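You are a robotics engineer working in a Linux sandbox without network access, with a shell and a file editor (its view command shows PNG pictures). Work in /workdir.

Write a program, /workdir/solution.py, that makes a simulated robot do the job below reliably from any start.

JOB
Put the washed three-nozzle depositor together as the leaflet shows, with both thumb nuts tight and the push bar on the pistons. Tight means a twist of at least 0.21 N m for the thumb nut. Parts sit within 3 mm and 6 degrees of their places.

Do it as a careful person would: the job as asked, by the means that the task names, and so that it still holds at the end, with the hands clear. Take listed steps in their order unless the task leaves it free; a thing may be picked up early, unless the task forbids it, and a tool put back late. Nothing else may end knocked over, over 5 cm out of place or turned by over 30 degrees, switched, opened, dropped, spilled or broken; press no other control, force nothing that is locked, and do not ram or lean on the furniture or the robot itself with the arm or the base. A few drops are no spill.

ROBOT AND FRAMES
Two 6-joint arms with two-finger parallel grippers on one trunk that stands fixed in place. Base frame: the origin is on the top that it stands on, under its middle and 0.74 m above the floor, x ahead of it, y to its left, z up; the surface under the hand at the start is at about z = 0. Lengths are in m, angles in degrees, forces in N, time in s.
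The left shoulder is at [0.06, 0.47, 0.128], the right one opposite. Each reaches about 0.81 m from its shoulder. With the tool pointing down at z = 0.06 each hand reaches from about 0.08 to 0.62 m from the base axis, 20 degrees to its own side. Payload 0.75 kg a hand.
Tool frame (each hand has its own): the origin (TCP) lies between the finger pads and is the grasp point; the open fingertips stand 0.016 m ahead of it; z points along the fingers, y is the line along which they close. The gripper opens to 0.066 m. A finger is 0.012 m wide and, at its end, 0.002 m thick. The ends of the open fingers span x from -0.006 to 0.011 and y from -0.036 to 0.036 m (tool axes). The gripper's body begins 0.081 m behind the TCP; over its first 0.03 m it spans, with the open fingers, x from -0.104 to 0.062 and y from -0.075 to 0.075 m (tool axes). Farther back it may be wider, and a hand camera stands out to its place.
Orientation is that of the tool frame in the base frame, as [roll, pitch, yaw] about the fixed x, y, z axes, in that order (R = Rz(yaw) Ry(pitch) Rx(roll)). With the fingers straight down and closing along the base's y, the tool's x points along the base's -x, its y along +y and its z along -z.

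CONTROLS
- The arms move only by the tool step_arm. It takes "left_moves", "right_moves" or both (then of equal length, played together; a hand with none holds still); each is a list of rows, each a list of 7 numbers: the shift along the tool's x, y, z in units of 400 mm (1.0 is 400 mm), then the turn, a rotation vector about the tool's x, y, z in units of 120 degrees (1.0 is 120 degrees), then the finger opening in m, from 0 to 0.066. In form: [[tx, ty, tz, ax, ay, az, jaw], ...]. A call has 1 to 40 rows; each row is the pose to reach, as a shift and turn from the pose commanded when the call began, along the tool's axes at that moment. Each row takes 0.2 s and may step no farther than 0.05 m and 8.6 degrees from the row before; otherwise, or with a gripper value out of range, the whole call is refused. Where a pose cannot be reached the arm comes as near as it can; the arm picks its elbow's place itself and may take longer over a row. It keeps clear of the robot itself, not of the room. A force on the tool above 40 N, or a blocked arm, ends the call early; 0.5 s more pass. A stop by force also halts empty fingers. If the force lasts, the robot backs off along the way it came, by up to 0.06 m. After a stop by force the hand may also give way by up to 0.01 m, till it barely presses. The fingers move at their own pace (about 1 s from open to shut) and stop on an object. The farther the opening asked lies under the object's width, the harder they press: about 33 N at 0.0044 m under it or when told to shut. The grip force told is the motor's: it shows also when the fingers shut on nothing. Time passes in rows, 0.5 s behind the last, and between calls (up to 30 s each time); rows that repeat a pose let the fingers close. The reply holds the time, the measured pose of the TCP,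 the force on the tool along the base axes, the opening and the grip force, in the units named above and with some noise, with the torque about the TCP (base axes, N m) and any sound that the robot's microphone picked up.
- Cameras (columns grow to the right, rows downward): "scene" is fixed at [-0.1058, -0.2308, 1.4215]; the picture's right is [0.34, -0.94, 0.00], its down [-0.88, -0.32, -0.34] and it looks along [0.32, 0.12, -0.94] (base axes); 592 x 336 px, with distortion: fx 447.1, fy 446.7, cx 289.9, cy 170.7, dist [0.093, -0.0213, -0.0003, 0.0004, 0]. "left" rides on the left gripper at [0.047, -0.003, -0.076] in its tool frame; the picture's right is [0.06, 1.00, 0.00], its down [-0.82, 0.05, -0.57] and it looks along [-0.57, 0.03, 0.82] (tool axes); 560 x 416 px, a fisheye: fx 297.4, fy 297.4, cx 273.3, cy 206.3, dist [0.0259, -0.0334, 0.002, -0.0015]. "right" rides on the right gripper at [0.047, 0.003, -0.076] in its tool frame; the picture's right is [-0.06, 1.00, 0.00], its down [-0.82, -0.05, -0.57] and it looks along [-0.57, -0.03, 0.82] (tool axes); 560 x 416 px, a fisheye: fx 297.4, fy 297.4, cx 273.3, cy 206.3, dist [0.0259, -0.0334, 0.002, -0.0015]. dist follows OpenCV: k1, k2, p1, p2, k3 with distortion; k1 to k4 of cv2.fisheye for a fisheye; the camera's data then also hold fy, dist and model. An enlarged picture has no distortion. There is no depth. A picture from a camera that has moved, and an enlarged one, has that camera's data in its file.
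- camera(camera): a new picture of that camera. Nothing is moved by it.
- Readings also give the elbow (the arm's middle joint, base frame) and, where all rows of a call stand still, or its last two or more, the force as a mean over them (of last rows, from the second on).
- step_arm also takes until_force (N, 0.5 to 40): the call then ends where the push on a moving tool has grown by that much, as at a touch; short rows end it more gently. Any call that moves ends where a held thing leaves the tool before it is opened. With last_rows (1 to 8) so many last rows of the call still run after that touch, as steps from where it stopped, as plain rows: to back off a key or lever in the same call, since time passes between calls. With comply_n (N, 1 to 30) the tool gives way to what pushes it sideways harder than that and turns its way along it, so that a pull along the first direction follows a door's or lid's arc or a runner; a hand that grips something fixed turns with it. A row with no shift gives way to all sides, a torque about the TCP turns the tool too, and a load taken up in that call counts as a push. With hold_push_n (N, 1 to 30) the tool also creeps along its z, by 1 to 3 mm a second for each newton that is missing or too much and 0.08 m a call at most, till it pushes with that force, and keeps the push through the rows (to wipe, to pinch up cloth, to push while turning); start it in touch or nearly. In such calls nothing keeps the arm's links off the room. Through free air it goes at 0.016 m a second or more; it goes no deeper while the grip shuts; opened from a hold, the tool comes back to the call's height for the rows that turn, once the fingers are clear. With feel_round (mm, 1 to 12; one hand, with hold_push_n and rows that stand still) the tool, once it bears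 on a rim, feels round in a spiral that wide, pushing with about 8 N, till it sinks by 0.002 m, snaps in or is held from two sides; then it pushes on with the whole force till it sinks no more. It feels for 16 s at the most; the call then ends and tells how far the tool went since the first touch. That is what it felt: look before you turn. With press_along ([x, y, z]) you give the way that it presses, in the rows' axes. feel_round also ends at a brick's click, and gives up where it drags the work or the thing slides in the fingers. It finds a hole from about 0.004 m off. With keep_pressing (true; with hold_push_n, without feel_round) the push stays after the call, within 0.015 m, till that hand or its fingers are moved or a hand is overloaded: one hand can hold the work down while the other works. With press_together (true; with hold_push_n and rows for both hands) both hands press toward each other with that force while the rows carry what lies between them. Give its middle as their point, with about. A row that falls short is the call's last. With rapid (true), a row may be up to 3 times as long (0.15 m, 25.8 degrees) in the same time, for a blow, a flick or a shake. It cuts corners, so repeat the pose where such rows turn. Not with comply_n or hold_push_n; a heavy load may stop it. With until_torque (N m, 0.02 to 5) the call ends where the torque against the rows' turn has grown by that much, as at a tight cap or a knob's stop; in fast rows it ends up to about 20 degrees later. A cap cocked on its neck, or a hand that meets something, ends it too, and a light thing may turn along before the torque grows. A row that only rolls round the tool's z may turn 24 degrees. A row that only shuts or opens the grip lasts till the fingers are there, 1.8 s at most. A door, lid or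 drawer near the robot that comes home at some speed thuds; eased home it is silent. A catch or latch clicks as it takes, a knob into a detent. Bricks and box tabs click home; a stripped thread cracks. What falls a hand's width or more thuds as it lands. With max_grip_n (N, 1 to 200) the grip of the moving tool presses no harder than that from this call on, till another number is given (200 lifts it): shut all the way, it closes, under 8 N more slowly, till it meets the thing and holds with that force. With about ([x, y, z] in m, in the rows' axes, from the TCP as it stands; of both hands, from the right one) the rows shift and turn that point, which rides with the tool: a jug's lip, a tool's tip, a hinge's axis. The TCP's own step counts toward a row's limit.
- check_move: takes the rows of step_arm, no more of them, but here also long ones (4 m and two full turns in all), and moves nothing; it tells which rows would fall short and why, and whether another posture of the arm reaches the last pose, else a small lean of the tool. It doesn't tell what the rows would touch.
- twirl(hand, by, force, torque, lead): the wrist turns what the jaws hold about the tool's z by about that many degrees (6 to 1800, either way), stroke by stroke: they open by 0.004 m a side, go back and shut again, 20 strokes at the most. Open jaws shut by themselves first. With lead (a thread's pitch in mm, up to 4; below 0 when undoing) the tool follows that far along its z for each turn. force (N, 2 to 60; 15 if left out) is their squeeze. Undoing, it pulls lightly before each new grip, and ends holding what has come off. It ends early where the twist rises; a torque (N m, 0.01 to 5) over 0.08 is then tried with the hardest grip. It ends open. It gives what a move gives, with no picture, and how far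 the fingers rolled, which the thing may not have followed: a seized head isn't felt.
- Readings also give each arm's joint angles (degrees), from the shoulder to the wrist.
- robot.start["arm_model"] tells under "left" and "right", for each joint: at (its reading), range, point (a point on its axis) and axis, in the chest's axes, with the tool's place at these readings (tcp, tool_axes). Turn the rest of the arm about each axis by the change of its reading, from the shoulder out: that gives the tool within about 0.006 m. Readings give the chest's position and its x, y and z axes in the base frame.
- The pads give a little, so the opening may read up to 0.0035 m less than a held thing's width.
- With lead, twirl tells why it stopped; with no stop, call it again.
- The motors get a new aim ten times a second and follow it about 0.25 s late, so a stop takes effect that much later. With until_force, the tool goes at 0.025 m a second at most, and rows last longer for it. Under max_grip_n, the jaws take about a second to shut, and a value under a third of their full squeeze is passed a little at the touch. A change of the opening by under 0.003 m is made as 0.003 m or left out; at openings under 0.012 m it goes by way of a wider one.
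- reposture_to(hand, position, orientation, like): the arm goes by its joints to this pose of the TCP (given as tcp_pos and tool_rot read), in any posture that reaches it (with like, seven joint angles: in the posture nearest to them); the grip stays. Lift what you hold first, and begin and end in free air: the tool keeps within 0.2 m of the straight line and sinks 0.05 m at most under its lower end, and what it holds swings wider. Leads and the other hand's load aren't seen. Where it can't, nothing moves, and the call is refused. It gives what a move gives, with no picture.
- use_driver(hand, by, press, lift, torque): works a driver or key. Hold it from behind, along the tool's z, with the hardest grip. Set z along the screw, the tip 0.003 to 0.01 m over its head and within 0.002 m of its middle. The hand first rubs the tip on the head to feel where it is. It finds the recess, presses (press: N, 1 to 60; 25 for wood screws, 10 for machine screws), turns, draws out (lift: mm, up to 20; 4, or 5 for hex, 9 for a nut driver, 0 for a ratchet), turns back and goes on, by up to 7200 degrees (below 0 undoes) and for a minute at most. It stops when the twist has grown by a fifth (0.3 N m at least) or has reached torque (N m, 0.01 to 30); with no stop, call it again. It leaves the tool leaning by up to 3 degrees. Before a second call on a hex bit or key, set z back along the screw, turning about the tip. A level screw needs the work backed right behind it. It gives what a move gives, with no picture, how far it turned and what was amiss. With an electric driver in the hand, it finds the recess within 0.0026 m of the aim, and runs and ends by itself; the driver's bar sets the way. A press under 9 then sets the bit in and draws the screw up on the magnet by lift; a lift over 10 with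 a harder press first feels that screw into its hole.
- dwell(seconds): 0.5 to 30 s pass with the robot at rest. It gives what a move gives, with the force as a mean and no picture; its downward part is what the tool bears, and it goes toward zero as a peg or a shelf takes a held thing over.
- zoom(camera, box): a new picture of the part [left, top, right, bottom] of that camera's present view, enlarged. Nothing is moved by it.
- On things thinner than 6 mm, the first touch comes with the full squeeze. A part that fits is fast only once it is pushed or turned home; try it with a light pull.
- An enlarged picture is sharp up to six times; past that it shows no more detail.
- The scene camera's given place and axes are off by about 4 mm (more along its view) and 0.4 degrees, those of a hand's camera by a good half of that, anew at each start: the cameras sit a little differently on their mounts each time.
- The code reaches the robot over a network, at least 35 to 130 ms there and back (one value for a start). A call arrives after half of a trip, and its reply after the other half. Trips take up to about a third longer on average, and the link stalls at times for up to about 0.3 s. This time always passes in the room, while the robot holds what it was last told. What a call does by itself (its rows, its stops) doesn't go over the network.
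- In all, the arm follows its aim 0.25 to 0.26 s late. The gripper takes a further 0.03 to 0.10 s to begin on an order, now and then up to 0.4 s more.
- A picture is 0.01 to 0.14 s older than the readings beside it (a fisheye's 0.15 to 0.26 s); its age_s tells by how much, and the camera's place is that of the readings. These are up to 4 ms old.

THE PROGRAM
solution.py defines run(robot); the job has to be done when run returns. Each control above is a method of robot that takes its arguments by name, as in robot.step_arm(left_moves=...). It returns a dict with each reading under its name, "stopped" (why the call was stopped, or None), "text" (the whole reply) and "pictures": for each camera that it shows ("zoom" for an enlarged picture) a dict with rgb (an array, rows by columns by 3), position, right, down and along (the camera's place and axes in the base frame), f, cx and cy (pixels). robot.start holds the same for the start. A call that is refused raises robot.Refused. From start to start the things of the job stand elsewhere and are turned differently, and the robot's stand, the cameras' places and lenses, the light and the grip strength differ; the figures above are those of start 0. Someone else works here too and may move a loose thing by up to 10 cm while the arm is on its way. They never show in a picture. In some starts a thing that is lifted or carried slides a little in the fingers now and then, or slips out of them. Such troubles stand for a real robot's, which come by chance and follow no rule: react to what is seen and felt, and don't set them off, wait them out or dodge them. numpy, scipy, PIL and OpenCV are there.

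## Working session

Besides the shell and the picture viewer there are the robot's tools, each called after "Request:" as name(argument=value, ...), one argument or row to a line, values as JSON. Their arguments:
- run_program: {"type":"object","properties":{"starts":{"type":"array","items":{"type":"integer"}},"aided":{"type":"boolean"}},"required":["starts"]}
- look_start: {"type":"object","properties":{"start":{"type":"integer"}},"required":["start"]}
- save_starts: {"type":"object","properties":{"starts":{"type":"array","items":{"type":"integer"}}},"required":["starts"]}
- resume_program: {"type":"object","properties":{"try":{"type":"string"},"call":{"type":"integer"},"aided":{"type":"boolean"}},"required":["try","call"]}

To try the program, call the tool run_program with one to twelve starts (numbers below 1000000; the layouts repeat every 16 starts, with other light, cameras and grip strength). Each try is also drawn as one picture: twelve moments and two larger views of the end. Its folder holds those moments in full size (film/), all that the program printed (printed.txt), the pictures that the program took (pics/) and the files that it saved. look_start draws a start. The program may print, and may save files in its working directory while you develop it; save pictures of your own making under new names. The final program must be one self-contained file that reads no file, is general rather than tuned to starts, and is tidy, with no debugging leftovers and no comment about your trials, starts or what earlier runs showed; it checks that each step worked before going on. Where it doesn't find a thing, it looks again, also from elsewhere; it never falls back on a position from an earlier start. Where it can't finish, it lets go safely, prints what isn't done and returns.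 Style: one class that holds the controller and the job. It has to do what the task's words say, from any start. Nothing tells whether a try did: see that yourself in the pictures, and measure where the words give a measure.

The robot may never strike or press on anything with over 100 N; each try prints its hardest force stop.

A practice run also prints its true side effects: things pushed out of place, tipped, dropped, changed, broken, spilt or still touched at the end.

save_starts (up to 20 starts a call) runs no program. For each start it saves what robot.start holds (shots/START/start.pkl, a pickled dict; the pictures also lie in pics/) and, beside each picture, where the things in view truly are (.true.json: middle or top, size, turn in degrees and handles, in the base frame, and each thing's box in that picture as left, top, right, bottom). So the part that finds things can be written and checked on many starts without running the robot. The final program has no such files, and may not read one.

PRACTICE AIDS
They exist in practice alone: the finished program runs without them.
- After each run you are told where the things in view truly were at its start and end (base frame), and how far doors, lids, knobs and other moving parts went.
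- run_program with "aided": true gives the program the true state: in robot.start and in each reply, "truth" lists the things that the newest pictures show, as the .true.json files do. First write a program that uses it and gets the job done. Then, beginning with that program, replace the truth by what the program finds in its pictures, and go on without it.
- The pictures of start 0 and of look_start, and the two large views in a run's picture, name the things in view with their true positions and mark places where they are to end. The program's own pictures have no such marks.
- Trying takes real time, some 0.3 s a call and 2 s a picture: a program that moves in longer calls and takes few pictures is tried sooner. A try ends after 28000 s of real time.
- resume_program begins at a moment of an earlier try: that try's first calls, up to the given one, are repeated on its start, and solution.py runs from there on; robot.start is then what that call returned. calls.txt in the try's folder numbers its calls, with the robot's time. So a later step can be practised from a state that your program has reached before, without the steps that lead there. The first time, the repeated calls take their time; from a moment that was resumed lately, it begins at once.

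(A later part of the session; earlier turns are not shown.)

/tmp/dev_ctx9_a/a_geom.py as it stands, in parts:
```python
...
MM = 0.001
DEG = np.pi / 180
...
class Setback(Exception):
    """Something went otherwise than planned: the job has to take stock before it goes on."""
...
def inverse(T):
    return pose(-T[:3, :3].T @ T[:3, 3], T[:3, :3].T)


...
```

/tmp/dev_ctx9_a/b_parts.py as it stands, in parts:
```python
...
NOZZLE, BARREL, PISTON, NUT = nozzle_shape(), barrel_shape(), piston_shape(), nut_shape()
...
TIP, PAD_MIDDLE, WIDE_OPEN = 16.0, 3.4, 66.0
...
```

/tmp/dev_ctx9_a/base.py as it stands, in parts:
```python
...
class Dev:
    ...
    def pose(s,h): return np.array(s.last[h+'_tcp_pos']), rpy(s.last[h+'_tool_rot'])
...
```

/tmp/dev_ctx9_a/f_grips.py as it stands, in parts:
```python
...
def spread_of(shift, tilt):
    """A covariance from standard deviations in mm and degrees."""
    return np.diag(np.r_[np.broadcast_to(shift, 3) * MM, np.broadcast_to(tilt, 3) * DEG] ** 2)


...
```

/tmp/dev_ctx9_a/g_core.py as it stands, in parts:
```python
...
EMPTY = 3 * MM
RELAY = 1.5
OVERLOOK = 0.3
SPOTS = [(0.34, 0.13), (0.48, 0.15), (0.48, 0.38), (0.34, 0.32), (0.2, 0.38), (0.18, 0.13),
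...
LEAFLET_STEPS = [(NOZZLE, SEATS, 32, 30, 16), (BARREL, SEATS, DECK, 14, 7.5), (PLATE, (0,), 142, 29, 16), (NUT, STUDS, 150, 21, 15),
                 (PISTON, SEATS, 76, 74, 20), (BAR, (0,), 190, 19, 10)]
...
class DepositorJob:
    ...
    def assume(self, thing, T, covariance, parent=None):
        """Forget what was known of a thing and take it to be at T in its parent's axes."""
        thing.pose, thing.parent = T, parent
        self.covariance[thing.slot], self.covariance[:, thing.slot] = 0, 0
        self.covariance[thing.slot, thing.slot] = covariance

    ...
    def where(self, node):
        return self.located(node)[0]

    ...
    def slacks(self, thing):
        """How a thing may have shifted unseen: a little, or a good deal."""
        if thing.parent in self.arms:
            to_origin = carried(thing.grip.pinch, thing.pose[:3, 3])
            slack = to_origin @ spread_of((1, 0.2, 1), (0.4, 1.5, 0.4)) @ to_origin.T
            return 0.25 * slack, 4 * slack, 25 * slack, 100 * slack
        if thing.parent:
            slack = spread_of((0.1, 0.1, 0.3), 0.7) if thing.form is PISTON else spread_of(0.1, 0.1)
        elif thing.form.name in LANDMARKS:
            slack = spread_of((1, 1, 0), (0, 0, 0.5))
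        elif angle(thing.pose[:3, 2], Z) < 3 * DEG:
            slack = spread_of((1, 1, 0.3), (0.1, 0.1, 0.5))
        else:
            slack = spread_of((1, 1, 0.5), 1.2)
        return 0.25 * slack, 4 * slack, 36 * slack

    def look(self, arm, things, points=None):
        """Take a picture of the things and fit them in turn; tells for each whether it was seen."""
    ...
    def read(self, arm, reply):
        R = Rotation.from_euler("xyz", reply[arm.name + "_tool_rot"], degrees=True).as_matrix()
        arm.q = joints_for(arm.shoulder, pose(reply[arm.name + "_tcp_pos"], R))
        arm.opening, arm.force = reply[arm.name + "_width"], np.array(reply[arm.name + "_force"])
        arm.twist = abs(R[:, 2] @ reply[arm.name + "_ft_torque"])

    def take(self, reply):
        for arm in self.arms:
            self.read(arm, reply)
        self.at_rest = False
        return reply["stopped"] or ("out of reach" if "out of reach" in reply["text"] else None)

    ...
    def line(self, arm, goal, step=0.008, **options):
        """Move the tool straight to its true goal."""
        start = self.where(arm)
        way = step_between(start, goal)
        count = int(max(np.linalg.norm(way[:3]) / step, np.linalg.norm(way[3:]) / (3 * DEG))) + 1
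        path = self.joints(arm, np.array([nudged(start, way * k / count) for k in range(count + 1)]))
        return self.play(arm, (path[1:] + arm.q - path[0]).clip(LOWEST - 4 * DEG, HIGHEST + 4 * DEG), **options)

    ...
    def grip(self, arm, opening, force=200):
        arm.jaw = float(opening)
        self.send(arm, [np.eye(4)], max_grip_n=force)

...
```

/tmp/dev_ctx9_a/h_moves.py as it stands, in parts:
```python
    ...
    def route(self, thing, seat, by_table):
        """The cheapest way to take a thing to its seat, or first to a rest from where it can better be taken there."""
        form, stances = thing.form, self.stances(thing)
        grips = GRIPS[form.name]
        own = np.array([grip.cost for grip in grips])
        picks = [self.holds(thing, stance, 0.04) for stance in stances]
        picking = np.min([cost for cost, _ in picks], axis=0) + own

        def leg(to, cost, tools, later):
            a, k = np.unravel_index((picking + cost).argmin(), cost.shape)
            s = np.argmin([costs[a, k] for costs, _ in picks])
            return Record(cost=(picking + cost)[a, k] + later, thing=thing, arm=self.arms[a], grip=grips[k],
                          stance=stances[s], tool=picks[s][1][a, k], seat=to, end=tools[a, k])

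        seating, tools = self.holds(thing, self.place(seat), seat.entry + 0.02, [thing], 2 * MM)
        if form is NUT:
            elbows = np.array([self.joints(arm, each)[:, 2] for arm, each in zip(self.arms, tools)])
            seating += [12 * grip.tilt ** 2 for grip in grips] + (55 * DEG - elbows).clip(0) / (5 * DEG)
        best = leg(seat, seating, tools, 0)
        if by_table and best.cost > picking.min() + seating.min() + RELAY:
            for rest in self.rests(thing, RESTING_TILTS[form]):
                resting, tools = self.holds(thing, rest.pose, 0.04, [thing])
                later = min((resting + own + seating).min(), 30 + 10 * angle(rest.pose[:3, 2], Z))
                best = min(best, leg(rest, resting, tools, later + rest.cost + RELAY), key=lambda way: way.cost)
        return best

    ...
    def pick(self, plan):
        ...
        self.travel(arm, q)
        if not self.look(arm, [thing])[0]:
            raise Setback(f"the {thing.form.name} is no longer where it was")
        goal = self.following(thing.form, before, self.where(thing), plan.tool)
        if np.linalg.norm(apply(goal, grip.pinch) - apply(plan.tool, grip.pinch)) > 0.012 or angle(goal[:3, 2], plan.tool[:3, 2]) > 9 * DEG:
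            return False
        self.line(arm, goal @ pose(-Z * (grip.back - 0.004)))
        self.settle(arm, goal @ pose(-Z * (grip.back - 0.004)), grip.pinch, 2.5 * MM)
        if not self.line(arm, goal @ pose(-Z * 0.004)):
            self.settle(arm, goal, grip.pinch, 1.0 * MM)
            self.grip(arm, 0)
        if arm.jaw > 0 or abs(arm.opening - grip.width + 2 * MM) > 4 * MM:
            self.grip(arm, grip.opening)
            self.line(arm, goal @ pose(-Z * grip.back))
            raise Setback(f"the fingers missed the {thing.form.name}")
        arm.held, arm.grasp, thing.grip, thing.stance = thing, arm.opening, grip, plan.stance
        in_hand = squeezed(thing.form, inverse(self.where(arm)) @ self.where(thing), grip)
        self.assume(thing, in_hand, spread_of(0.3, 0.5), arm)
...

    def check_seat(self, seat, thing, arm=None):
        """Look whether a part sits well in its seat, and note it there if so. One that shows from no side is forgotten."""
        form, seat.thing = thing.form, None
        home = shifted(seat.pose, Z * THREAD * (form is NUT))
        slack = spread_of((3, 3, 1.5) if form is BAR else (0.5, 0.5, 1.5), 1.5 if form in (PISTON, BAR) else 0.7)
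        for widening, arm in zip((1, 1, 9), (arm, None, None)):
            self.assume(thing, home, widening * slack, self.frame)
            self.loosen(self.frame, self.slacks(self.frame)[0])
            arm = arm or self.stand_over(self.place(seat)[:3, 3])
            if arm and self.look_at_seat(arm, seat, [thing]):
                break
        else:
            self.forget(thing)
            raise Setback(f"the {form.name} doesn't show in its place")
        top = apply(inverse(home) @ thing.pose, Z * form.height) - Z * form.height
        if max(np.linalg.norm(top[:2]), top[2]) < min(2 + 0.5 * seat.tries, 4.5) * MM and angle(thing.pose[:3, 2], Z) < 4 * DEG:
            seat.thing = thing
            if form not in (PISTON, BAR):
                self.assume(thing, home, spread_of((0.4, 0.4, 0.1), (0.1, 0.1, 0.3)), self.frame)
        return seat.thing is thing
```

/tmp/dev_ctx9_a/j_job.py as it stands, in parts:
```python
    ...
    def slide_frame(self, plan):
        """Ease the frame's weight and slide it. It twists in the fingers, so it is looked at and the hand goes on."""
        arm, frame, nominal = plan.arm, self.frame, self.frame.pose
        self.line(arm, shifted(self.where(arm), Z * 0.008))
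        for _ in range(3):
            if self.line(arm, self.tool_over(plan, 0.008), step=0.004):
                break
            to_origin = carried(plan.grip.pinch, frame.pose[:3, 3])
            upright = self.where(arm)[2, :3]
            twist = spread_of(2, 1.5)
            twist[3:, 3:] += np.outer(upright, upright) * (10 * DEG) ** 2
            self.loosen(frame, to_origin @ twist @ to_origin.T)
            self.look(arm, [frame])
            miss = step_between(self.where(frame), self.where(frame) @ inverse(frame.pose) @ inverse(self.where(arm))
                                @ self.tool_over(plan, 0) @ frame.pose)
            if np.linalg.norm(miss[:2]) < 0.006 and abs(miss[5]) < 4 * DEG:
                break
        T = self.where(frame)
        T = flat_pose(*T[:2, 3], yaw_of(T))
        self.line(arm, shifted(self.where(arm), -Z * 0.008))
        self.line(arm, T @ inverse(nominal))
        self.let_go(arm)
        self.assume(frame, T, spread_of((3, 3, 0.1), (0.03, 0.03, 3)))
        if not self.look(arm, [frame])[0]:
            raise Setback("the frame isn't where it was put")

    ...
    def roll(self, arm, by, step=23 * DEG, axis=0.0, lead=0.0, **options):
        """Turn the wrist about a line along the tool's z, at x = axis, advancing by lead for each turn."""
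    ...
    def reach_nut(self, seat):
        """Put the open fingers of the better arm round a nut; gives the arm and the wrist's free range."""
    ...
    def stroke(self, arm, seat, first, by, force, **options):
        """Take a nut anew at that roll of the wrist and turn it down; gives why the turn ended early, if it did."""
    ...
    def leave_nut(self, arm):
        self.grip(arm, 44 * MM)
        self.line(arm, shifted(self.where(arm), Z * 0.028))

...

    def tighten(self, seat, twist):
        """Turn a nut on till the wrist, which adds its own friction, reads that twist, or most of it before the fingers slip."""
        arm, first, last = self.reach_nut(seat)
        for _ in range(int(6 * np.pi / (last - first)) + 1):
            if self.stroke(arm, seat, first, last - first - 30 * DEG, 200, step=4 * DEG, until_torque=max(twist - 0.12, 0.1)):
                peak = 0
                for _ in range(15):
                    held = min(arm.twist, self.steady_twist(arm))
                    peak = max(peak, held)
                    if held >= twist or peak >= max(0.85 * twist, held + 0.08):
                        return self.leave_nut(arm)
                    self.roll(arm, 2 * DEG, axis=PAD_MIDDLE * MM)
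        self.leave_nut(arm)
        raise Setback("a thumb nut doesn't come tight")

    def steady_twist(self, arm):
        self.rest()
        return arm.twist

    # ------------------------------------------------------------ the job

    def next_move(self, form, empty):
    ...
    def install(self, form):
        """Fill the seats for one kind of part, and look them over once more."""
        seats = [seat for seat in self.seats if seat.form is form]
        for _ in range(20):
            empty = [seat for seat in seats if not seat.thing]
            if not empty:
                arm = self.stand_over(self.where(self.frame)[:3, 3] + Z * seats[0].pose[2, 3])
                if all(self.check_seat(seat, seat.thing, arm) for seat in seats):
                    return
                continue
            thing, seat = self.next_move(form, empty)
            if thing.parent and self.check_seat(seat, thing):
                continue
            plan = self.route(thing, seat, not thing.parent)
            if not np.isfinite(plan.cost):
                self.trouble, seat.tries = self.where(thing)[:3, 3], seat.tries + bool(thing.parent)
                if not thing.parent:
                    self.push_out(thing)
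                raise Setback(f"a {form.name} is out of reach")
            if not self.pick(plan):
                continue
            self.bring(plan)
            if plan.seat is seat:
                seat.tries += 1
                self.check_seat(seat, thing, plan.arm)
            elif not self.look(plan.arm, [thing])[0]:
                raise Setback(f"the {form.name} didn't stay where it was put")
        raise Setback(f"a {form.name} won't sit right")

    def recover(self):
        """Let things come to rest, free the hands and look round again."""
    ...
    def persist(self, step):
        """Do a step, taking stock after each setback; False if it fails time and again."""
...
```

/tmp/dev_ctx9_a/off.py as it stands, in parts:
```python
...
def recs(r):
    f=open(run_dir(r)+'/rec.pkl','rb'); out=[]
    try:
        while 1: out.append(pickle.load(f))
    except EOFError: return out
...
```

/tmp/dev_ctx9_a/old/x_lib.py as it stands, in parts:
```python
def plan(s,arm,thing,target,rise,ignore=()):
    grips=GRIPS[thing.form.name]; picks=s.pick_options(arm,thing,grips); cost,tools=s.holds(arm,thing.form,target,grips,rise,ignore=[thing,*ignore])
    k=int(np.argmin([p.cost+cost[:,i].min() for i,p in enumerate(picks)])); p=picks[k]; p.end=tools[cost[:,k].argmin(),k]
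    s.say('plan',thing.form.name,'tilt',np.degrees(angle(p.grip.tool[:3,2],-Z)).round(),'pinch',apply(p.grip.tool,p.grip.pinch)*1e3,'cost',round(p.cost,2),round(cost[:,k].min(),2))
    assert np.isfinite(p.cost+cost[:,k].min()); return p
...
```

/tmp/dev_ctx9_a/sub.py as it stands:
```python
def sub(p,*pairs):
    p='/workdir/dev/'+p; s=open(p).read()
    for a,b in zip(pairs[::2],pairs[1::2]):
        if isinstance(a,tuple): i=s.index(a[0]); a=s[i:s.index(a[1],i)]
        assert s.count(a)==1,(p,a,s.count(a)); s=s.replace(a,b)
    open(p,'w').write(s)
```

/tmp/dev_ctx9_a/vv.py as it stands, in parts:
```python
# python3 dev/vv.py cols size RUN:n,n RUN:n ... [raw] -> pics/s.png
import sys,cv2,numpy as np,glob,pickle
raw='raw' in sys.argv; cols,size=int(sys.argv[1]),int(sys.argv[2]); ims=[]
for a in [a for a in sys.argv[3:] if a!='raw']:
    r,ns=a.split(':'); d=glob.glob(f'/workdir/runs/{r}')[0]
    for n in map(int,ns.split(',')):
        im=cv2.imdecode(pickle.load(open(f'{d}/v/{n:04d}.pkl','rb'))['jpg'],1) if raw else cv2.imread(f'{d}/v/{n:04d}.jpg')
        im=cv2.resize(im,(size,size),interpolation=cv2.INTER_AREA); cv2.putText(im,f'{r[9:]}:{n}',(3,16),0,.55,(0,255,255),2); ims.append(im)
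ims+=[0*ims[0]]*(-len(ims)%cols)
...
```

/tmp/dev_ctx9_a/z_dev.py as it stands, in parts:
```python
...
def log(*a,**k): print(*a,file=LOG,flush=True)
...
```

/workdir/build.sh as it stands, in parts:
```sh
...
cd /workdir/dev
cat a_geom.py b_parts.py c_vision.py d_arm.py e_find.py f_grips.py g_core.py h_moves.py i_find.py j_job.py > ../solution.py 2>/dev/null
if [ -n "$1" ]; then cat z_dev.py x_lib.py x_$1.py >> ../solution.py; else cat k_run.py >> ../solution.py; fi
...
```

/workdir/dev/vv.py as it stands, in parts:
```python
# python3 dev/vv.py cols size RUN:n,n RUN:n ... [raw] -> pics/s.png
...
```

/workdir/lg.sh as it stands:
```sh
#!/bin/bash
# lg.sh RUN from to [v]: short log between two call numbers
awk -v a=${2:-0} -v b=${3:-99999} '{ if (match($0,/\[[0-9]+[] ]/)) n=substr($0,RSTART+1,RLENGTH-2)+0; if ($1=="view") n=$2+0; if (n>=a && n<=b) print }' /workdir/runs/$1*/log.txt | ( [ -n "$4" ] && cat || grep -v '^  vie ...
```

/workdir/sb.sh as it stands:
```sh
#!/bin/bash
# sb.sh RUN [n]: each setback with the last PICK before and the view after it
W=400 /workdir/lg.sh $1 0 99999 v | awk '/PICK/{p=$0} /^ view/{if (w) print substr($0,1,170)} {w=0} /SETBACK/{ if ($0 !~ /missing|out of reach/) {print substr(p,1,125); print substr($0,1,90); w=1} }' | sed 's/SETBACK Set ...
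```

View /workdir/runs/034_start35/film.png

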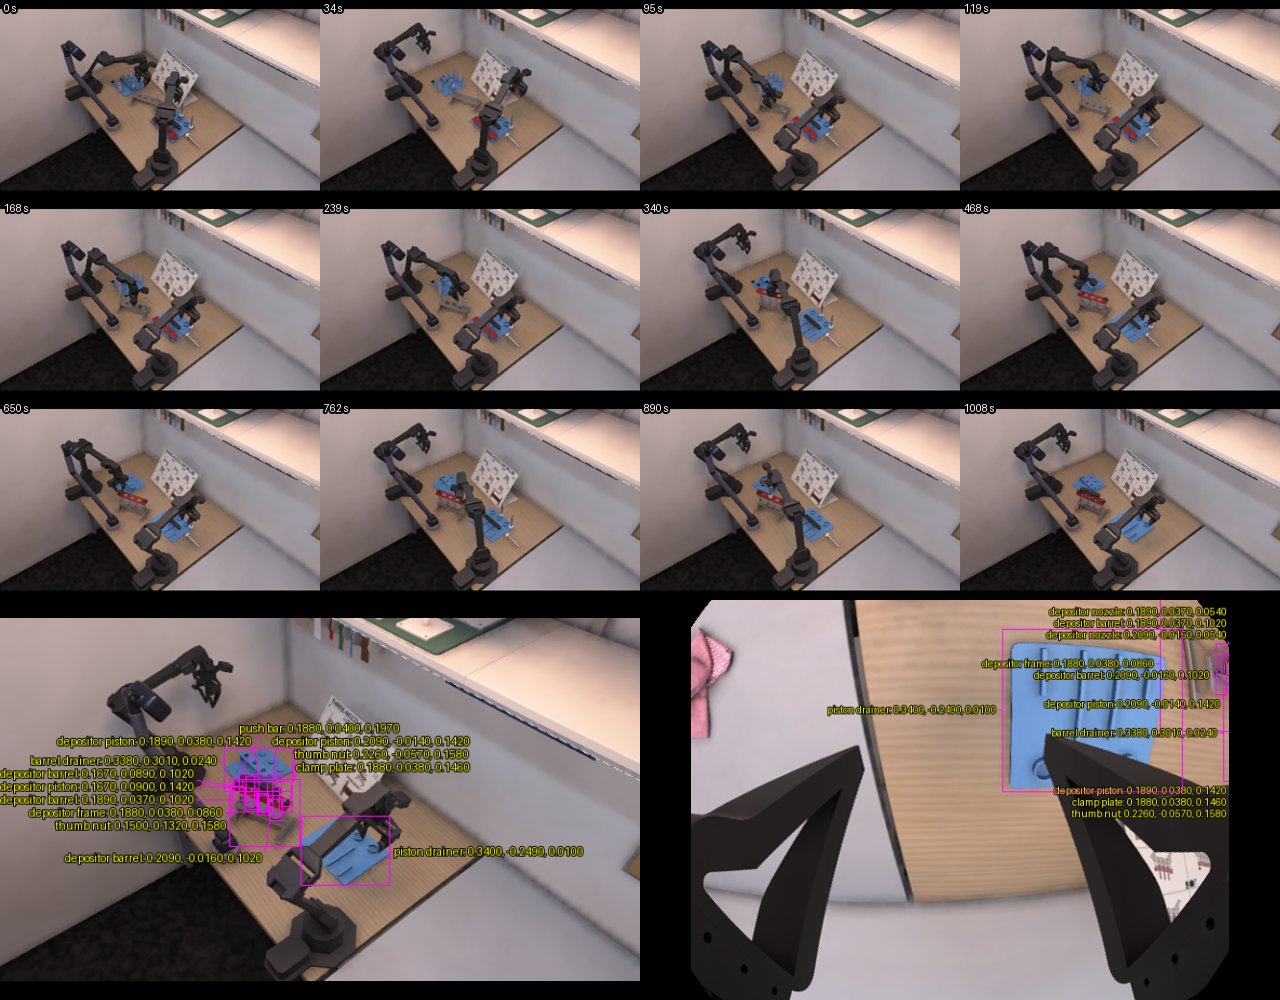

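```bash
cd /workdir; for r in 37 47 48 49; do echo == $r; ./sb.sh 034_start$r; done; ls runs/034_start35 | head -40 | tr '\n' ' '
```

```text
== 37
[180 t220] PICK barrel left tilt 45 z 64 cost 0.79 from [401.22 102.38 19.77] 90 to [232.1 -28.19 61.99] 
[189 t237] ('the barrel slipped in the hand')
[267 t340] PICK barrel left tilt 75 z 68 cost 4.15 from [200.44 411.94 20.01] 90 to [166.15 61.33 61.97] 
[274 t355] ('the fingers missed the barrel')
[416 t553] PICK thumb nut left tilt 0 z 11 cost 0.60 from [228.73 319.59 8.1 ] 0 to [140.02 97.78 150. ] 
[425 t568] ('the thumb nut slipped in the hand')
== 47
[39 t67] PICK frame left tilt -15 z 56 cost 0.00 from [325.52 23.28 -0.1 ] 0 to [195. 25. 0.] TABLE 112
[65 t105] ("the frame isn't where it was put")
 view 65 left f251 piston d:0.70(0.1,0.0) frame:0.27(0.0,0.0)
== 48
[811 t1103] PICK piston right tilt 90 z 36 cost 6.50 from [ 57.48 -97.5 14.06] 99 to [ 59.3 -100. 17.99] TABLE 180
[829 t1130] ("the piston isn't held as it was taken")
 view 829 right f263 piston:0.25(0.0,0.0)
== 49
[331 t470] PICK thumb nut left tilt 0 z 11 cost 0.48 from [301.45 413.66 -2.2 ] 5 to [244.87 127.14 149.95] 
tw 115 0.02 0.04; tw 117 0.05 0.06; tw 119 0.03 0.07; tw 120 0.05 0.06; tw 123 0.11 0.04; 
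 view 612 right f418 piston d:0.82(0.3,0.1) frame:0.27(0.0,0.0) clamp pl:0.04(0.0,0.0)
[778 t1060] PICK piston right tilt -90 z 96 cost 3.52 from [ 381.17 -115.29 16.4 ] 95 to [234.46 -49.05 75.93] 
[791 t1083] ("the frame doesn't show where it was")
 view 791 right f504 
calls.txt film film.png log.txt pics printed.txt rec.pkl solution.py step1.pkl step10.pkl step11.pkl step12.pkl step13.pkl step14.pkl step2.pkl step3.pkl step4.pkl step5.pkl step6.pkl step7.pkl step8.pkl step9.pkl v 
```

```bash
cd /workdir && W=210 ./lg.sh 034_start49 560 625 v | cut -c1-210 | head -50; echo; W=200 ./lg.sh 034_start49 778 815 v | head -24
```

```text
 found leaflet [608 -41 133] tilt 0 sup 0.74 fill 0.79 | off 3 tilt 0
 view 563 right f474 piston d:0.84(0.5,0.0) frame:0.72(1.0,0.2) clamp pl:0.74(0.5,0.1)
 view 569 right f418 piston d:0.81(0.1,0.0) frame:0.74(0.2,0.0) clamp pl:0.64(0.2,0.1)
 [577] step_arm: stopped in row 31 (right hand): the held thing left the tool
[577 t826] stroke right 275 of 290 gap 0.0 twist 0.02 w 0.0 
tw 115 0.02 0.04; tw 117 0.05 0.06; tw 119 0.03 0.07; tw 120 0.05 0.06; tw 123 0.11 0.04; tw 125 0.06 0.09; tw 127 0.11 0.04; tw 129 0.09 0.04; tw 131 0.09 0.07; tw 133 0.09 0.04; tw 135 0.09 0.07; tw 137 0.07 
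 view 612 right f418 piston d:0.82(0.3,0.1) frame:0.27(0.0,0.0) clamp pl:0.04(0.0,0.0)
[612 t862] saved sb612.pkl
[613 t865] SURVEY [241.17 -75.18 149.82]
 view 616 right f381 
 view 619 right f378 
 view 622 right f381 barrel d:0.46(4.0,0.3) piston d:0.79(2.9,0.1) leaflet:0.83(2.8,0.2) frame:0.20(0.0,0.0) barrel d:0.57(2.3,0.1) piston d:0.79(1.4,0.1) hand:0.97(0.0,0.0) barrel d:0.85(2.0,0.1) piston d:0.79
[623 t878] surveyed; missing []

[778 t1060] SEAT True piston est [252.23 3.69 142.57] tilt 0.4 yaw 71.6 T[0.253, 0.003, 0.142] tilt 1 yaw 123.0
[778 t1060] PICK piston right tilt -90 z 96 cost 3.52 from [ 381.17 -115.29 16.4 ] 95 to [234.46 -49.05 75.93] 
 view 778 right f595 barrel d:0.76(0.3,0.0) frame:0.53(1.2,0.0) clamp pl:0.79(1.0,0.1) piston:0.78(0.7,0.4)
 view 781 right f333 piston:0.50(1.1,0.0)
[787 t1074] picked True 0.013
[791 t1083] SETBACK Setback("the frame doesn't show where it was")
 view 791 right f504 
[791 t1083] saved sb791.pkl
[793 t1087] SURVEY [234.47 -49.03 75.93]
 view 797 left f381 
 view 800 left f381 
 view 803 left f380 barrel d:0.83(1.7,0.2) piston d:0.69(0.9,0.2) leaflet:0.96(1.3,0.2) frame:0.57(2.2,0.3)
[804 t1108] surveyed; missing []
(0.6 0.1 28.0|4) (0.8 -1.2 20.1|4) (-0.5 -0.2 13.8|4) (-0.8 0.2 8.2|4) (0.5 -0.4 5.3|5) (0.3 -0.2 2.4|6) (1.4 0.9 2.3|8) (1.4 1.0 2.2|14) [814 t1139] lowered 2.2 elbow 105
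```

```bash
cd /workdir && W=170 ./lg.sh 034_start48 740 900 | grep -E "PICK|SETB|SEAT|picked F|found" | head -30; echo; W=250 ./lg.sh 034_start37 267 300 v | head -20; echo;  W=200 ./lg.sh 034_start47 39 80 v | head -20
```

```text
[744 t1004] SEAT True piston est [322.29 74.61 142.43] tilt 0.2 yaw 27.7 T[0.326, 0.073, 0.142] tilt 0 yaw -89.0
[744 t1004] PICK piston right tilt 45 z 96 cost 1.60 from [ 375.84 -393.92 17.32] 95 to [272.56 48.62 76.08] 
[788 t1061] SEAT True piston est [273.34 47.7 142.66] tilt 0.5 yaw 27.6 T[0.278, 0.047, 0.142] tilt 0 yaw 174.0
[788 t1061] PICK piston right tilt 90 z 36 cost 6.54 from [ 455.3 -155.72 15.87] 94 to [ 59.3 -100. 17.99] TABLE 180
[811 t1103] PICK piston right tilt 90 z 36 cost 6.50 from [ 57.48 -97.5 14.06] 99 to [ 59.3 -100. 17.99] TABLE 180
[829 t1130] SETBACK Setback("the piston isn't held as it was taken")
 found piston [ 413 -458 9] tilt 96 sup 0.58 fill 0.60 | off 4 tilt 95
[864 t1193] PICK piston right tilt -75 z 60 cost 4.41 from [ 478.79 -463.3 16.17] 96 to [ 125. -100. 0.] TABLE 0
[887 t1235] PICK piston left tilt -15 z 104 cost 0.19 from [124.69 -98.47 -0.2 ] 1 to [223.36 21.46 76.02] 

 found barrel drainer [292 298 24] tilt 0 sup 0.75 fill 0.93 | off 2 tilt 0
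 found piston drainer [ 289 -242 9] tilt 0 sup 0.77 fill 0.73 | off 9 tilt 0
 found frame [277 25 86] tilt 0 sup 0.53 fill 0.76 | off 1 tilt 0
 found nozzle [280 300 40] tilt 0 sup 0.67 fill 0.91 | off 2 tilt 0
 found clamp plate [ 213 -253 23] tilt 0 sup 0.66 fill 0.86 | off 6 tilt 0
 found nozzle [279 238 40] tilt 0 sup 0.63 fill 0.85 | off 2 tilt 0
 found nozzle [281 361 40] tilt 0 sup 0.58 fill 0.89 | off 3 tilt 0
 found push bar [ 289 -254 27] tilt 0 sup 0.57 fill 0.83 | off 6 tilt 0
 found piston [ 351 -372 74] tilt 0 sup 0.56 fill 0.74 | off 8 tilt 0
 found piston [ 412 -351 66] tilt 0 sup 0.53 fill 0.71 | off 8 tilt 0
[267 t340] SEAT True barrel est [199.03 16.01 101.98] tilt 0.0 yaw 126.0 T[0.201, 0.015, 0.102] tilt 180 yaw -83.0
[267 t340] PICK barrel left tilt 75 z 68 cost 4.15 from [200.44 411.94 20.01] 90 to [166.15 61.33 61.97] 
 view 267 left f649 piston d:0.67(0.4,0.1) frame:0.52(0.9,0.2) barrel:0.72(1.3,0.3)
 view 270 left f756 barrel d:0.69(1.8,0.1) barrel:0.71(2.3,0.4)
 [272] step_arm: left hand out of reach, approached as far as the arm can: row 4 (row 4: the arm would meet the robot's body; short by 0.006 m and 0.0 degrees)
[274 t355] SETBACK Setback('the fingers missed the barrel')
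[274 t355] saved sb274.pkl
[275 t357] SURVEY [200.44 411.94 20.01]
 view 278 left f382 
 view 281 left f381 

[39 t67] surveyed; missing []
[39 t67] saved step1.pkl
[39 t67] PICK frame left tilt -15 z 56 cost 0.00 from [325.52 23.28 -0.1 ] 0 to [195. 25. 0.] TABLE 112
 view 43 left f251 barrel d:0.87(1.1,0.1) piston d:0.63(2.2,0.2) frame:0.66(1.1,0.3)
[49 t84] picked True 0.0579
 view 53 left f251 piston d:0.58(4.1,0.4) frame:0.17(0.0,0.0)
 view 56 left f251 piston d:0.65(0.2,0.0) frame:0.28(0.0,0.0)
 view 59 left f251 piston d:0.66(0.1,0.0) frame:0.27(0.0,0.0)
[65 t105] SETBACK Setback("the frame isn't where it was put")
 view 65 left f251 piston d:0.70(0.1,0.0) frame:0.27(0.0,0.0)
[65 t105] saved sb65.pkl
[66 t108] SURVEY [325.52 23.28 -0.1 ]
 view 69 left f381 
 view 73 right f381 
 view 76 right f381 barrel d:0.65(2.4,0.2) piston d:0.78(0.5,0.1) leaflet:0.93(3.2,0.2) frame:0.14(0.0,0.0) barrel d:0.65(1.3,0.1) piston d:0.78(0.8,0.1) hand:0.97(0.0,0.0)
[77 t126] surveyed; missing []
[77 t126] saved step2.pkl
[77 t126] PICK nozzle left tilt -15 z 38 cost 0.82 from [328.64 239.76 17.57] 0 to [269.8 -30.99 32. ] 
```

```bash
cd /workdir && grep -E "stroke|^tw|SETBACK" runs/034_start49/log.txt | cut -c1-150 | sed -n 8,24p; grep -n "^57[0-9]" runs/034_start49/calls.txt | cut -c1-150; cat > /tmp/t6.py <<'EOF'
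exec(open('/workdir/dev/off.py').read())
for r in recs('034_start49'):
    if 569<r['n']<581: print(r['n'],r['q']/DEG,(r['aim']-r['q'])/DEG,r['F'],r['M'],r['stopped'],r['o'])
EOF
python3 /tmp/t6.py; python3 dev/vv.py 3 400 034_start49:569,612,616
```

```text
[468 t653 r928 c61] stroke left 318 of 320 gap 6.4 twist 0.03 w 26.8  [0.248, 0.126, 0.166] tilt 0 yaw -66.0
[481 t670 r955 c61] stroke left 320 of 320 gap 5.3 twist 0.06 w 26.8  [0.247, 0.126, 0.165] tilt 0 yaw -17.0
[492 t686 r984 c61] stroke left 319 of 320 gap 4.2 twist 0.04 w 26.8  [0.247, 0.126, 0.164] tilt 0 yaw 27.0
[502 t700 r1010 c61] stroke left 319 of 320 gap 3.1 twist 0.07 w 27.0  [0.247, 0.127, 0.163] tilt 0 yaw 73.0
[515 t716 r1037 c61] stroke left 319 of 320 gap 2.0 twist 0.06 w 27.0  [0.247, 0.127, 0.162] tilt 0 yaw 117.0
[525 t732 r1072 c62] stroke left 319 of 320 gap 1.0 twist 0.00 w 27.0  [0.247, 0.127, 0.161] tilt 0 yaw 162.0
[537 t746 r1092 c62] stroke left 158 of 159 gap 0.4 twist 0.10 w 27.0  [0.245, 0.129, 0.159] tilt 0 yaw -153.0
[554 t778 r1148 c62] stroke left 147 of 290 gap 0.0 twist 0.08 w 28.6  [0.245, 0.129, 0.159] tilt 0 yaw 54.0
tw -13 0.08 0.08; tw -12 0.15 0.15; [559 t783 r1160 c62] saved step9.pkl
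[577 t826 r1254 c62] stroke right 275 of 290 gap 0.0 twist 0.02 w 0.0 
tw 115 0.02 0.04; tw 117 0.05 0.06; tw 119 0.03 0.07; tw 120 0.05 0.06; tw 123 0.11 0.04; tw 125 0.06 0.09; tw 127 0.11 0.04; tw 129 0.09 0.04; tw 131
[637 t892 r1388 c65] stroke right 5 of 290 gap 0.0 twist 0.29 w 28.6  [0.22, -0.094, 0.158] tilt 0 yaw -92.0
tw -156 0.29 0.22; tw -156 0.20 0.22; tw -154 0.29 0.22; tw -151 0.25 0.18; tw -149 0.26 0.21; tw -147 0.22 0.17; tw -145 0.23 0.17; tw -143 0.11 0.12
[683 t945 r1507 c65] stroke left 12 of 290 gap 0.0 twist 0.34 w 26.6  [0.284, 0.1, 0.158] tilt 0 yaw -111.0
tw -149 0.34 0.26; tw -148 0.25 0.24; tw -148 0.63 0.54; [690 t952 r1529 c65] saved step11.pkl
[791 t1083 r1736 c72] SETBACK Setback("the frame doesn't show where it was")
570:570 800.8 s step_arm
571:571 801.6 s step_arm
572:572 802.4 s step_arm
573:573 803.2 s step_arm
574:574 804.1 s step_arm
575:575 805.1 s step_arm
576:576 817.0 s step_arm
577:577 826.5 s step_arm
578:578 827.6 s dwell
579:579 828.4 s step_arm
570 [  66.99   15.28   80.82   -3.36   83.18 -160.08] [-0.02 -1.23  0.7   0.01 -0.43  0.21] [ 9.1 18.9  4.3] [-0.33, 0.15, -0.06] None {}
571 [  67.03   14.86   81.32   -3.24   82.85 -160.05] [-0.37 -1.09  0.48  0.44 -0.29  0.17] [ 7.8 18.5  4.7] [-0.38, 0.07, -0.05] None {}
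572 [  66.9    14.87   81.14   -2.85   83.21 -159.95] [-0.39  0.97 -0.4   0.05 -0.02  0.08] [ -7.2 -16.2  -7.2] [0.31, -0.12, 0.01] None {}
573 [  66.79   14.91   81.13   -3.18   82.87 -160.  ] [-0.28  1.07 -0.39 -0.3  -0.38  0.13] [ -6.3 -12.   -2.7] [-0.31, 0.2, -0.07] None {}
574 [  66.79   15.     81.19   -3.33   82.87 -159.98] [ 0.01  1.07 -0.45 -0.15  0.22  0.11] [ -4.9 -13.4  -4.8] [0.35, -0.12, 0.04] None {}
575 [  66.93   15.03   81.15   -3.39   83.02 -159.93] [-0.13  1.04 -0.4  -0.08  0.08  0.06] [ -6.2 -16.    0.5] [0.47, 0.03, 0.02] None {'max_grip_n': 200}
576 [66.83 16.5  79.09 -3.46 83.66 -5.5 ] [-0.15  0.9  -0.23 -0.01 -0.02  1.47] [ -4.7 -11.4   0.2] [-0.21, 0.11, 0.26] None {'until_torque': 0.22999999999999998}
577 [ 64.85  15.61  80.42  -4.68  83.94 115.27] [0. 0. 0. 0. 0. 0.] [-3.2 -6.6 -4.1] [0.35, -0.23, 0.05] stopped in row 31 (right hand): the held thing left the tool; the commanded pose is now the measured one {'until_torque': 0.22999999999999998}
579 [ 64.85  15.67  80.34  -4.68  84.07 116.56] [ 0.01 -0.08  0.11 -0.   -0.14  0.72] [1.1 4.1 2.5] [-0.37, 0.05, 0.02] None {}
```

View /workdir/pics/s.png

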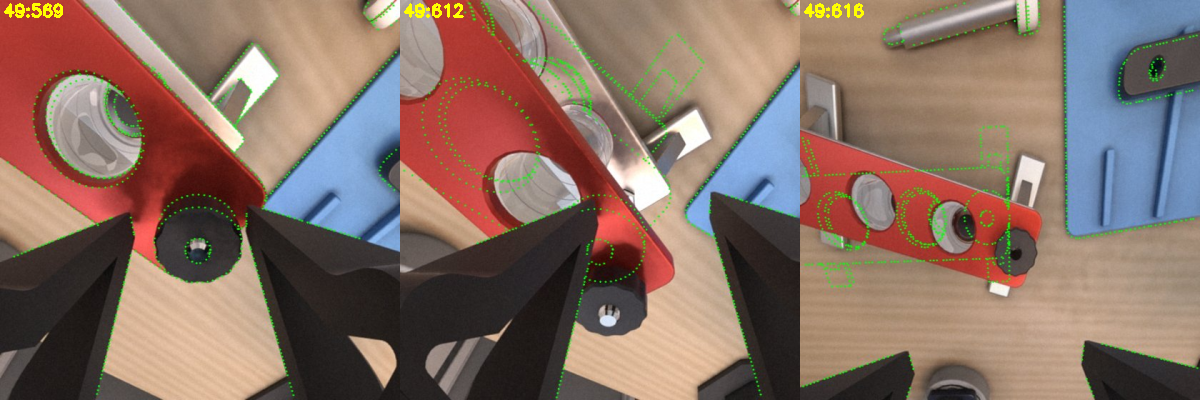

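```bash
cd /workdir && cat > dev/tw.py <<'EOF'
import glob,re,sys
for d in sorted(glob.glob('/workdir/runs/'+sys.argv[1])):
    t=open(d+'/log.txt').read()
    if 'saved step9' not in t: continue
    t=t[t.index('saved step9'):]; t=t[:t.find('saved step11')]; out=[]
    for m in re.finditer(r'stroke (\w)\w+ (-?\d+) of \d+ gap \S+ twist (\S+) w (\S+)|tw \S+ (\S+) (\S+);|(saved step10)|(SETBACK)',t):
        out.append(f'[{m[1]}{m[2]} w{m[4]}]' if m[1] else str(round(100*min(float(m[5]),float(m[6])))) if m[5] else '||' if m[7] else 'SB')
    print(d[-11:].replace('_start',':'),' '.join(out))
EOF
python3 dev/tw.py '03[124]_*'
```

```text
031:36 SB [l29 w28.5] [l29 w26.6] [l30 w28.1] [l29 w26.6] [l19 w28.1] 12 32 35 || [l1 w28.5] 20 33 32 25 18 15 11 6 0 21 [l1 w28.5] 22 35
031:40 [l133 w26.4] 24 26 31 33 39 || [r2 w28.6] 34 34 36
031:41 [l116 w28.3] 23 26 29 32 32 35 || [l1 w27.6] 13 55
031:45 [l141 w28.4] 15 19 16 15 13 2 21 27 31 32 [l2 w27.7] 11 31 31 40 || [l1 w28.1] 19 42
032:32 [r109 w28.4] 12 27 28 33 33 34 27 23 || [l14 w26.4] 41
032:35 [r105 w28.5] 23 19 29 32 31 34 33 36 || [l1 w27.4] 10 37
032:38 [l287 w26.5] [l21 w26.9] 22 24 47 || [l11 w26.9] 22 19 45
032:39 [l140 w26.3] 10 31 29 33 37 || [r13 w26.3] 30 22 50
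032:42 [l94 w28.5] 19 21 30 24 28 33 36 || [r14 w26.4] 38
032:43 [l138 w26.4] 26 19 35 33 36 || [r18 w26.5] 40
032:44 [l124 w27.8] 13 33 34 37 || [l3 w26.5] 31 10
034:33 [r130 w26.5] 22 21 31 30 36 || [l6 w26.5] 37
034:34 [l123 w28.3] 22 21 31 31 28 31 31 33 28 24 || [r3 w26.2] 36
034:35 [r117 w28.5] 21 21 30 30 33 33 36 || [l0 w27.4] 8 31 46
034:37 [r196 w26.6] 1 29 39 || [l1 w27.4] 10 34 46
034:46 [l124 w28.5] 15 23 30 30 29 26 25 14 || [r1 w27.2] 3 45
034:47 [r135 w26.5] 12 23 33 33 34 35 36 || [l10 w26.7] 32 23
034:48 [r133 w26.6] 8 11 17 17 18 21 21 25 25 28 25 34 36 || [l16 w26.7] 9 32 37
034:49 [r275 w0.0] 2 5 3 5 4 6 4 4 7 4 7 4 0 2 0 SB [r5 w28.6] 22 20 22 18 21 17 17 11 9 10 4 14 28 38 || [l12 w26.6] 26 24 54
```

```bash
cd /workdir && python3 dev/vv.py 3 400 034_start47:43,53,65 034_start48:811,829 034_start49:791; W=170 ./lg.sh 034_start37 275 330 | grep PICK; grep -h -A6 "PICK frame" runs/03[124]_*/log.txt | grep -E "PICK frame|awk|SETB" | sed 's/  */ /g; s/^[^]]*\] //' | cut -c1-130
```

```text
[285 t371] PICK barrel left tilt 75 z 68 cost 4.20 from [199.57 411.33 19.62] 90 to [165.94 60.73 61.97] 
[323 t423] PICK clamp plate right tilt 10 z 4 cost 0.11 from [ 212.66 -252.69 19.44] 0 to [199.67 14.85 141.97] 
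PICK frame right tilt -15 z 56 cost 0.00 from [290.57 -5.9 -0.1 ] 0 to [270. 40. 0.] TABLE 23
frame est [279.75 32.2 85.57] tilt 0.0 yaw 15.6 true [0.276, 0.034, 0.086] tilt 0 yaw -164.0 awk [1.41]
PICK frame left tilt -15 z 56 cost 0.00 from [337.71 53.93 -0.07] 0 to [270. 40. -0.] TABLE -157
frame est [278.7 50.54 85.54] tilt 0.0 yaw -155.0 true [0.28, 0.051, 0.086] tilt 0 yaw -155.0 awk [0.65]
PICK frame left tilt -15 z 56 cost 0.00 from [236.66 52.36 -0.14] 0 to [270. 40. 0.] TABLE -155
frame est [250.61 38.24 85.55] tilt 0.0 yaw -170.9 true [0.249, 0.035, 0.086] tilt 0 yaw -172.0 awk [1.84]
PICK frame right tilt -15 z 56 cost 0.00 from [250.62 38.24 0.05] 0 to [270. 40. -0.] TABLE -151
PICK frame left tilt -15 z 56 cost 0.00 from [338.96 48.16 -0.04] 0 to [315. 55. 0.] TABLE 28
frame est [318.46 55.61 85.52] tilt 0.0 yaw 25.2 true [0.319, 0.057, 0.086] tilt 0 yaw -155.0 awk [1.02]
PICK frame left tilt -15 z 56 cost 0.00 from [239.03 35.73 -0.11] 0 to [285. 40. 0.] TABLE 26
frame est [260.62 38.31 85.52] tilt 0.0 yaw 5.3 true [0.264, 0.038, 0.086] tilt 0 yaw -175.0 awk [1.99]
PICK frame right tilt -15 z 56 cost 0.00 from [260.62 38.31 0.02] 0 to [285. 40. 0.] TABLE 25
PICK frame left tilt -15 z 56 cost 0.00 from [322.94 37.67 0.02] 0 to [195. 25. 0.] TABLE 117
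frame est [201.48 30.44 85.51] tilt 0.0 yaw 118.6 true [0.198, 0.03, 0.086] tilt 0 yaw -62.0 awk [0.67]
PICK frame left tilt -15 z 56 cost 0.00 from [275.01 23.18 -0.02] 0 to [240. 25. 0.] TABLE 86
frame est [268.02 25.47 85.53] tilt 0.0 yaw 147.4 true [0.269, 0.027, 0.086] tilt 0 yaw 148.0 awk [5.]
PICK frame left tilt -15 z 56 cost 0.00 from [268.03 25.47 0.03] 0 to [225. 25. 0.] TABLE 87
PICK frame left tilt -15 z 56 cost 0.00 from [282.46 23.31 -0.07] 0 to [270. 40. 0.] TABLE -149
PICK frame right tilt -15 z 56 cost 0.00 from [274.16 41.09 0. ] 0 to [285. 40. -0.] TABLE -153
PICK frame right tilt -15 z 56 cost 0.00 from [274.61 38.97 0.03] 0 to [270. 40. -0.] TABLE -150
PICK frame right tilt -15 z 56 cost 0.00 from [238.33 10.26 -0.08] 0 to [255. 10. -0.] TABLE -144
frame est [250.5 2.6 85.54] tilt 0.0 yaw -145.9 true [0.245, 0.006, 0.086] tilt 0 yaw 34.0 awk [0.75]
PICK frame left tilt -15 z 56 cost 0.00 from [226.7 24.24 -0.11] 0 to [210. 25. -0.] TABLE -67
frame est [211.15 32.4 85.52] tilt 0.0 yaw -60.2 true [0.211, 0.036, 0.086] tilt 0 yaw -61.0 awk [0.79]
PICK frame right tilt -15 z 56 cost 0.00 from [231.51 49.8 -0.1 ] 0 to [270. 55. 0.] TABLE -146
frame est [247.41 47.27 85.52] tilt 0.0 yaw -159.3 true [0.242, 0.043, 0.086] tilt 0 yaw -160.0 awk [1.44]
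PICK frame left tilt -15 z 56 cost 0.00 from [325.33 22.87 -0.22] 0 to [195. 25. 0.] TABLE 112
SETBACK Setback("the frame isn't where it was put")
PICK frame left tilt -15 z 56 cost 0.00 from [322.82 37.27 0.09] 0 to [195. 25. 0.] TABLE 117
frame est [204.39 29.2 85.51] tilt 0.0 yaw 119.0 true [0.201, 0.029, 0.086] tilt 0 yaw -61.0 awk [0.67]
PICK frame left tilt -15 z 56 cost 0.00 from [274.09 23.25 -0.07] 0 to [180. 25. 0.] TABLE 106
PICK frame right tilt -15 z 56 cost 0.00 from [288.49 33.41 -0. ] 0 to [285. 40. -0.] TABLE -149
frame est [285.18 34.52 85.56] tilt 0.0 yaw -153.9 true [0.285, 0.038, 0.086] tilt 0 yaw -153.0 awk [0.54]
PICK frame left tilt -15 z 56 cost 0.00 from [325.52 23.28 -0.1 ] 0 to [195. 25. 0.] TABLE 112
SETBACK Setback("the frame isn't where it was put")
PICK frame left tilt -15 z 56 cost 0.00 from [238.95 36.02 -0.11] 0 to [285. 40. 0.] TABLE 26
frame est [261.96 36.18 85.5 ] tilt 0.0 yaw 6.9 true [0.265, 0.036, 0.086] tilt 0 yaw -173.0 awk [1.91]
PICK frame right tilt -15 z 56 cost 0.00 from [261.96 36.18 0. ] 0 to [285. 40. 0.] TABLE 27
```

View /workdir/pics/s.png

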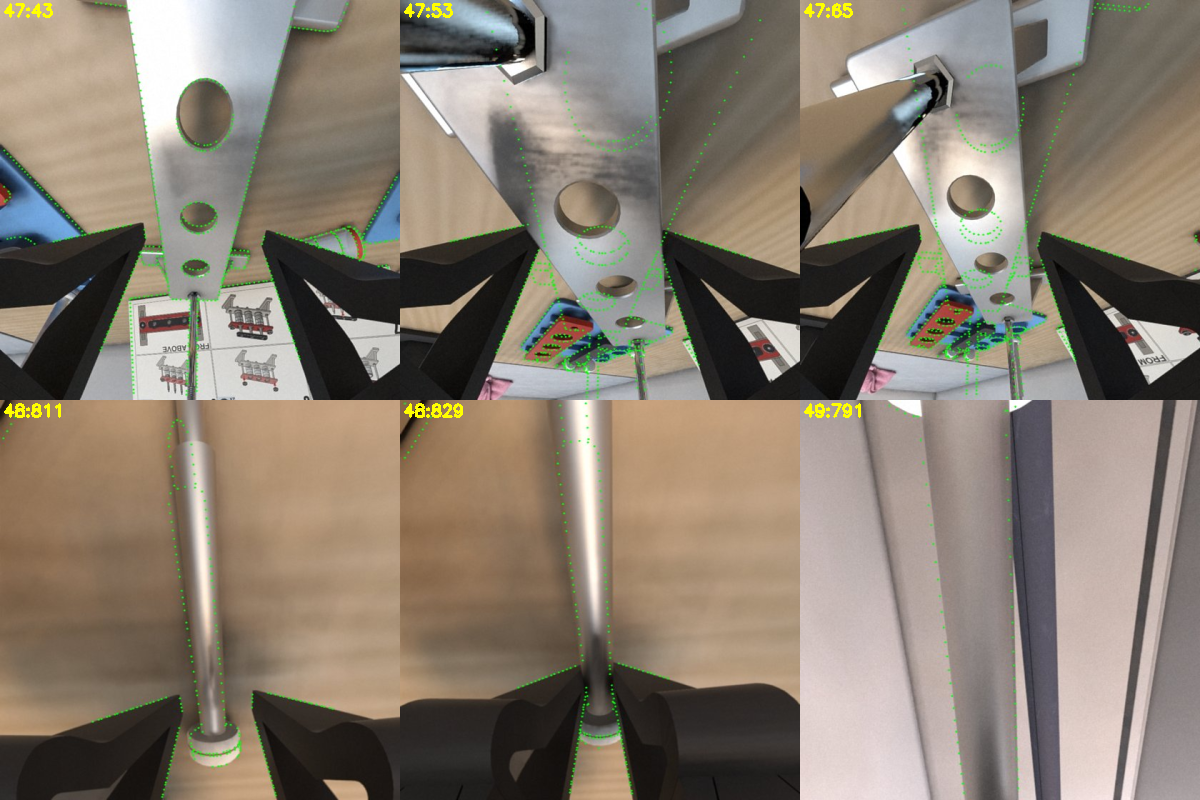

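```bash
cd /workdir && cat > /tmp/e.py <<'EOF'
exec(open('/workdir/dev/sub.py').read())
sub('j_job.py',('''    def tighten(''','''    def steady_twist'''),
'''    def tighten(self, seat, twist):
        """Turn a nut on till the wrist, which adds its own friction, reads that twist, or a little less if the fingers keep slipping."""
        arm, first, last = self.reach_nut(seat)
        by, enough = min(last - first - 30 * DEG, 150 * DEG), twist
        for _ in range(int(6 * np.pi / by) + 1):
            if not self.stroke(arm, seat, first, by, 200, step=4 * DEG, until_torque=max(twist - 0.1, 0.1)):
                continue
            peak = 0
            for _ in range(12):
                held = min(arm.twist, self.steady_twist(arm))
                peak = max(peak, held)
                if arm.opening < EMPTY or held < peak - 0.08:
                    break
                if held >= enough:
                    return self.leave_nut(arm)
                self.roll(arm, 2.5 * DEG if held < 0.1 else 2 * DEG, axis=PAD_MIDDLE * MM)
            enough = max(0.94 * enough, 0.85 * twist)
        self.leave_nut(arm)
        raise Setback("a thumb nut doesn't come tight")

''',
'''self.roll(arm, 2.5 * DEG if held < 0.1 else 2 * DEG, axis''','''self.roll(arm, 2 * DEG, axis''',
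'twist = spread_of(2, 1.5)','twist = spread_of((10, 2, 3), 1.5)',
'(10 * DEG) ** 2','(12 * DEG) ** 2',
'''            elif not self.look(plan.arm, [thing])[0]:
                raise Setback(f"the {form.name} didn't stay where it was put")
''','''            else:
                self.check_rest(plan)
''')
sub('h_moves.py','''    def check_seat(self''','''    def check_rest(self, plan):
        """Look whether a part has stayed where it was set down, and shun the same move from now on."""
        self.mishaps.append(plan.end)
        self.assume(plan.thing, plan.seat.pose, spread_of((2.5, 2.5, 0.3), (0.2, 0.2, 2.5)))
        if not self.look(plan.arm, [plan.thing])[0]:
            raise Setback(f"the {plan.thing.form.name} didn't stay where it was put")

    def check_seat(self''',
'''        if form is NUT:
            elbows =''','''        feet = np.array([inverse(grip.tool @ self.left.mount)[:3, 3] for grip in grips])
        seating += np.where(feet[:, 1] < -1.3 * feet[:, 2], UNSEEN, 0)
        if form is NUT:
            elbows =''',
'''        if not self.line(arm, goal @ pose(-Z * 0.004)):
''','''        if self.line(arm, goal @ pose(-Z * 0.004)) in (None, SHORT):
''')
sub('g_core.py','RELAY = 1.5\n','RELAY, UNSEEN = 1.5, 8\nSHORT = "out of reach"\n','''("out of reach" if "out of reach" in reply["text"] else None)''','''(SHORT if SHORT in reply["text"] else None)''',
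'slack = spread_of((1, 1, 0.5), 1.2)','slack = spread_of((1, 1, 0.4), (0.5, 0.5, 1.2))')
EOF
python3 /tmp/e.py && cat > dev/x_r.py <<'EOF'
def main(s):
    t=[t for t in s.robot.start['truth'] or [] if t['name']=='barrel drainer']
    path={47:'032_start47/sb386.pkl',33:'032_start33/sb360.pkl'}[int(os.getcwd()[-2:]) if os.getcwd()[-2:].isdigit() and int(os.getcwd()[-2:]) in (33,47) else WHICH]
    load=s.load
    def fresh(p):
        load(p); s.mishaps=[]; s.tried=[]
        for x in s.seats: x.safe=[r[4] for r in LEAFLET_STEPS if r[0] is x.form][0]*MM
        del s.load
    s.load=fresh
    s.load('/workdir/runs/'+path)
    s.recover(); s.persist(lambda:s.install(NUT))
WHICH=47
EOF
./build.sh r; grep -n "^38[4-7]" runs/032_start47/calls.txt
```

```text
384:384 532.6 s step_arm
385:385 533.7 s dwell
386:386 533.8 s zoom
387:387 537.0 s dwell
```

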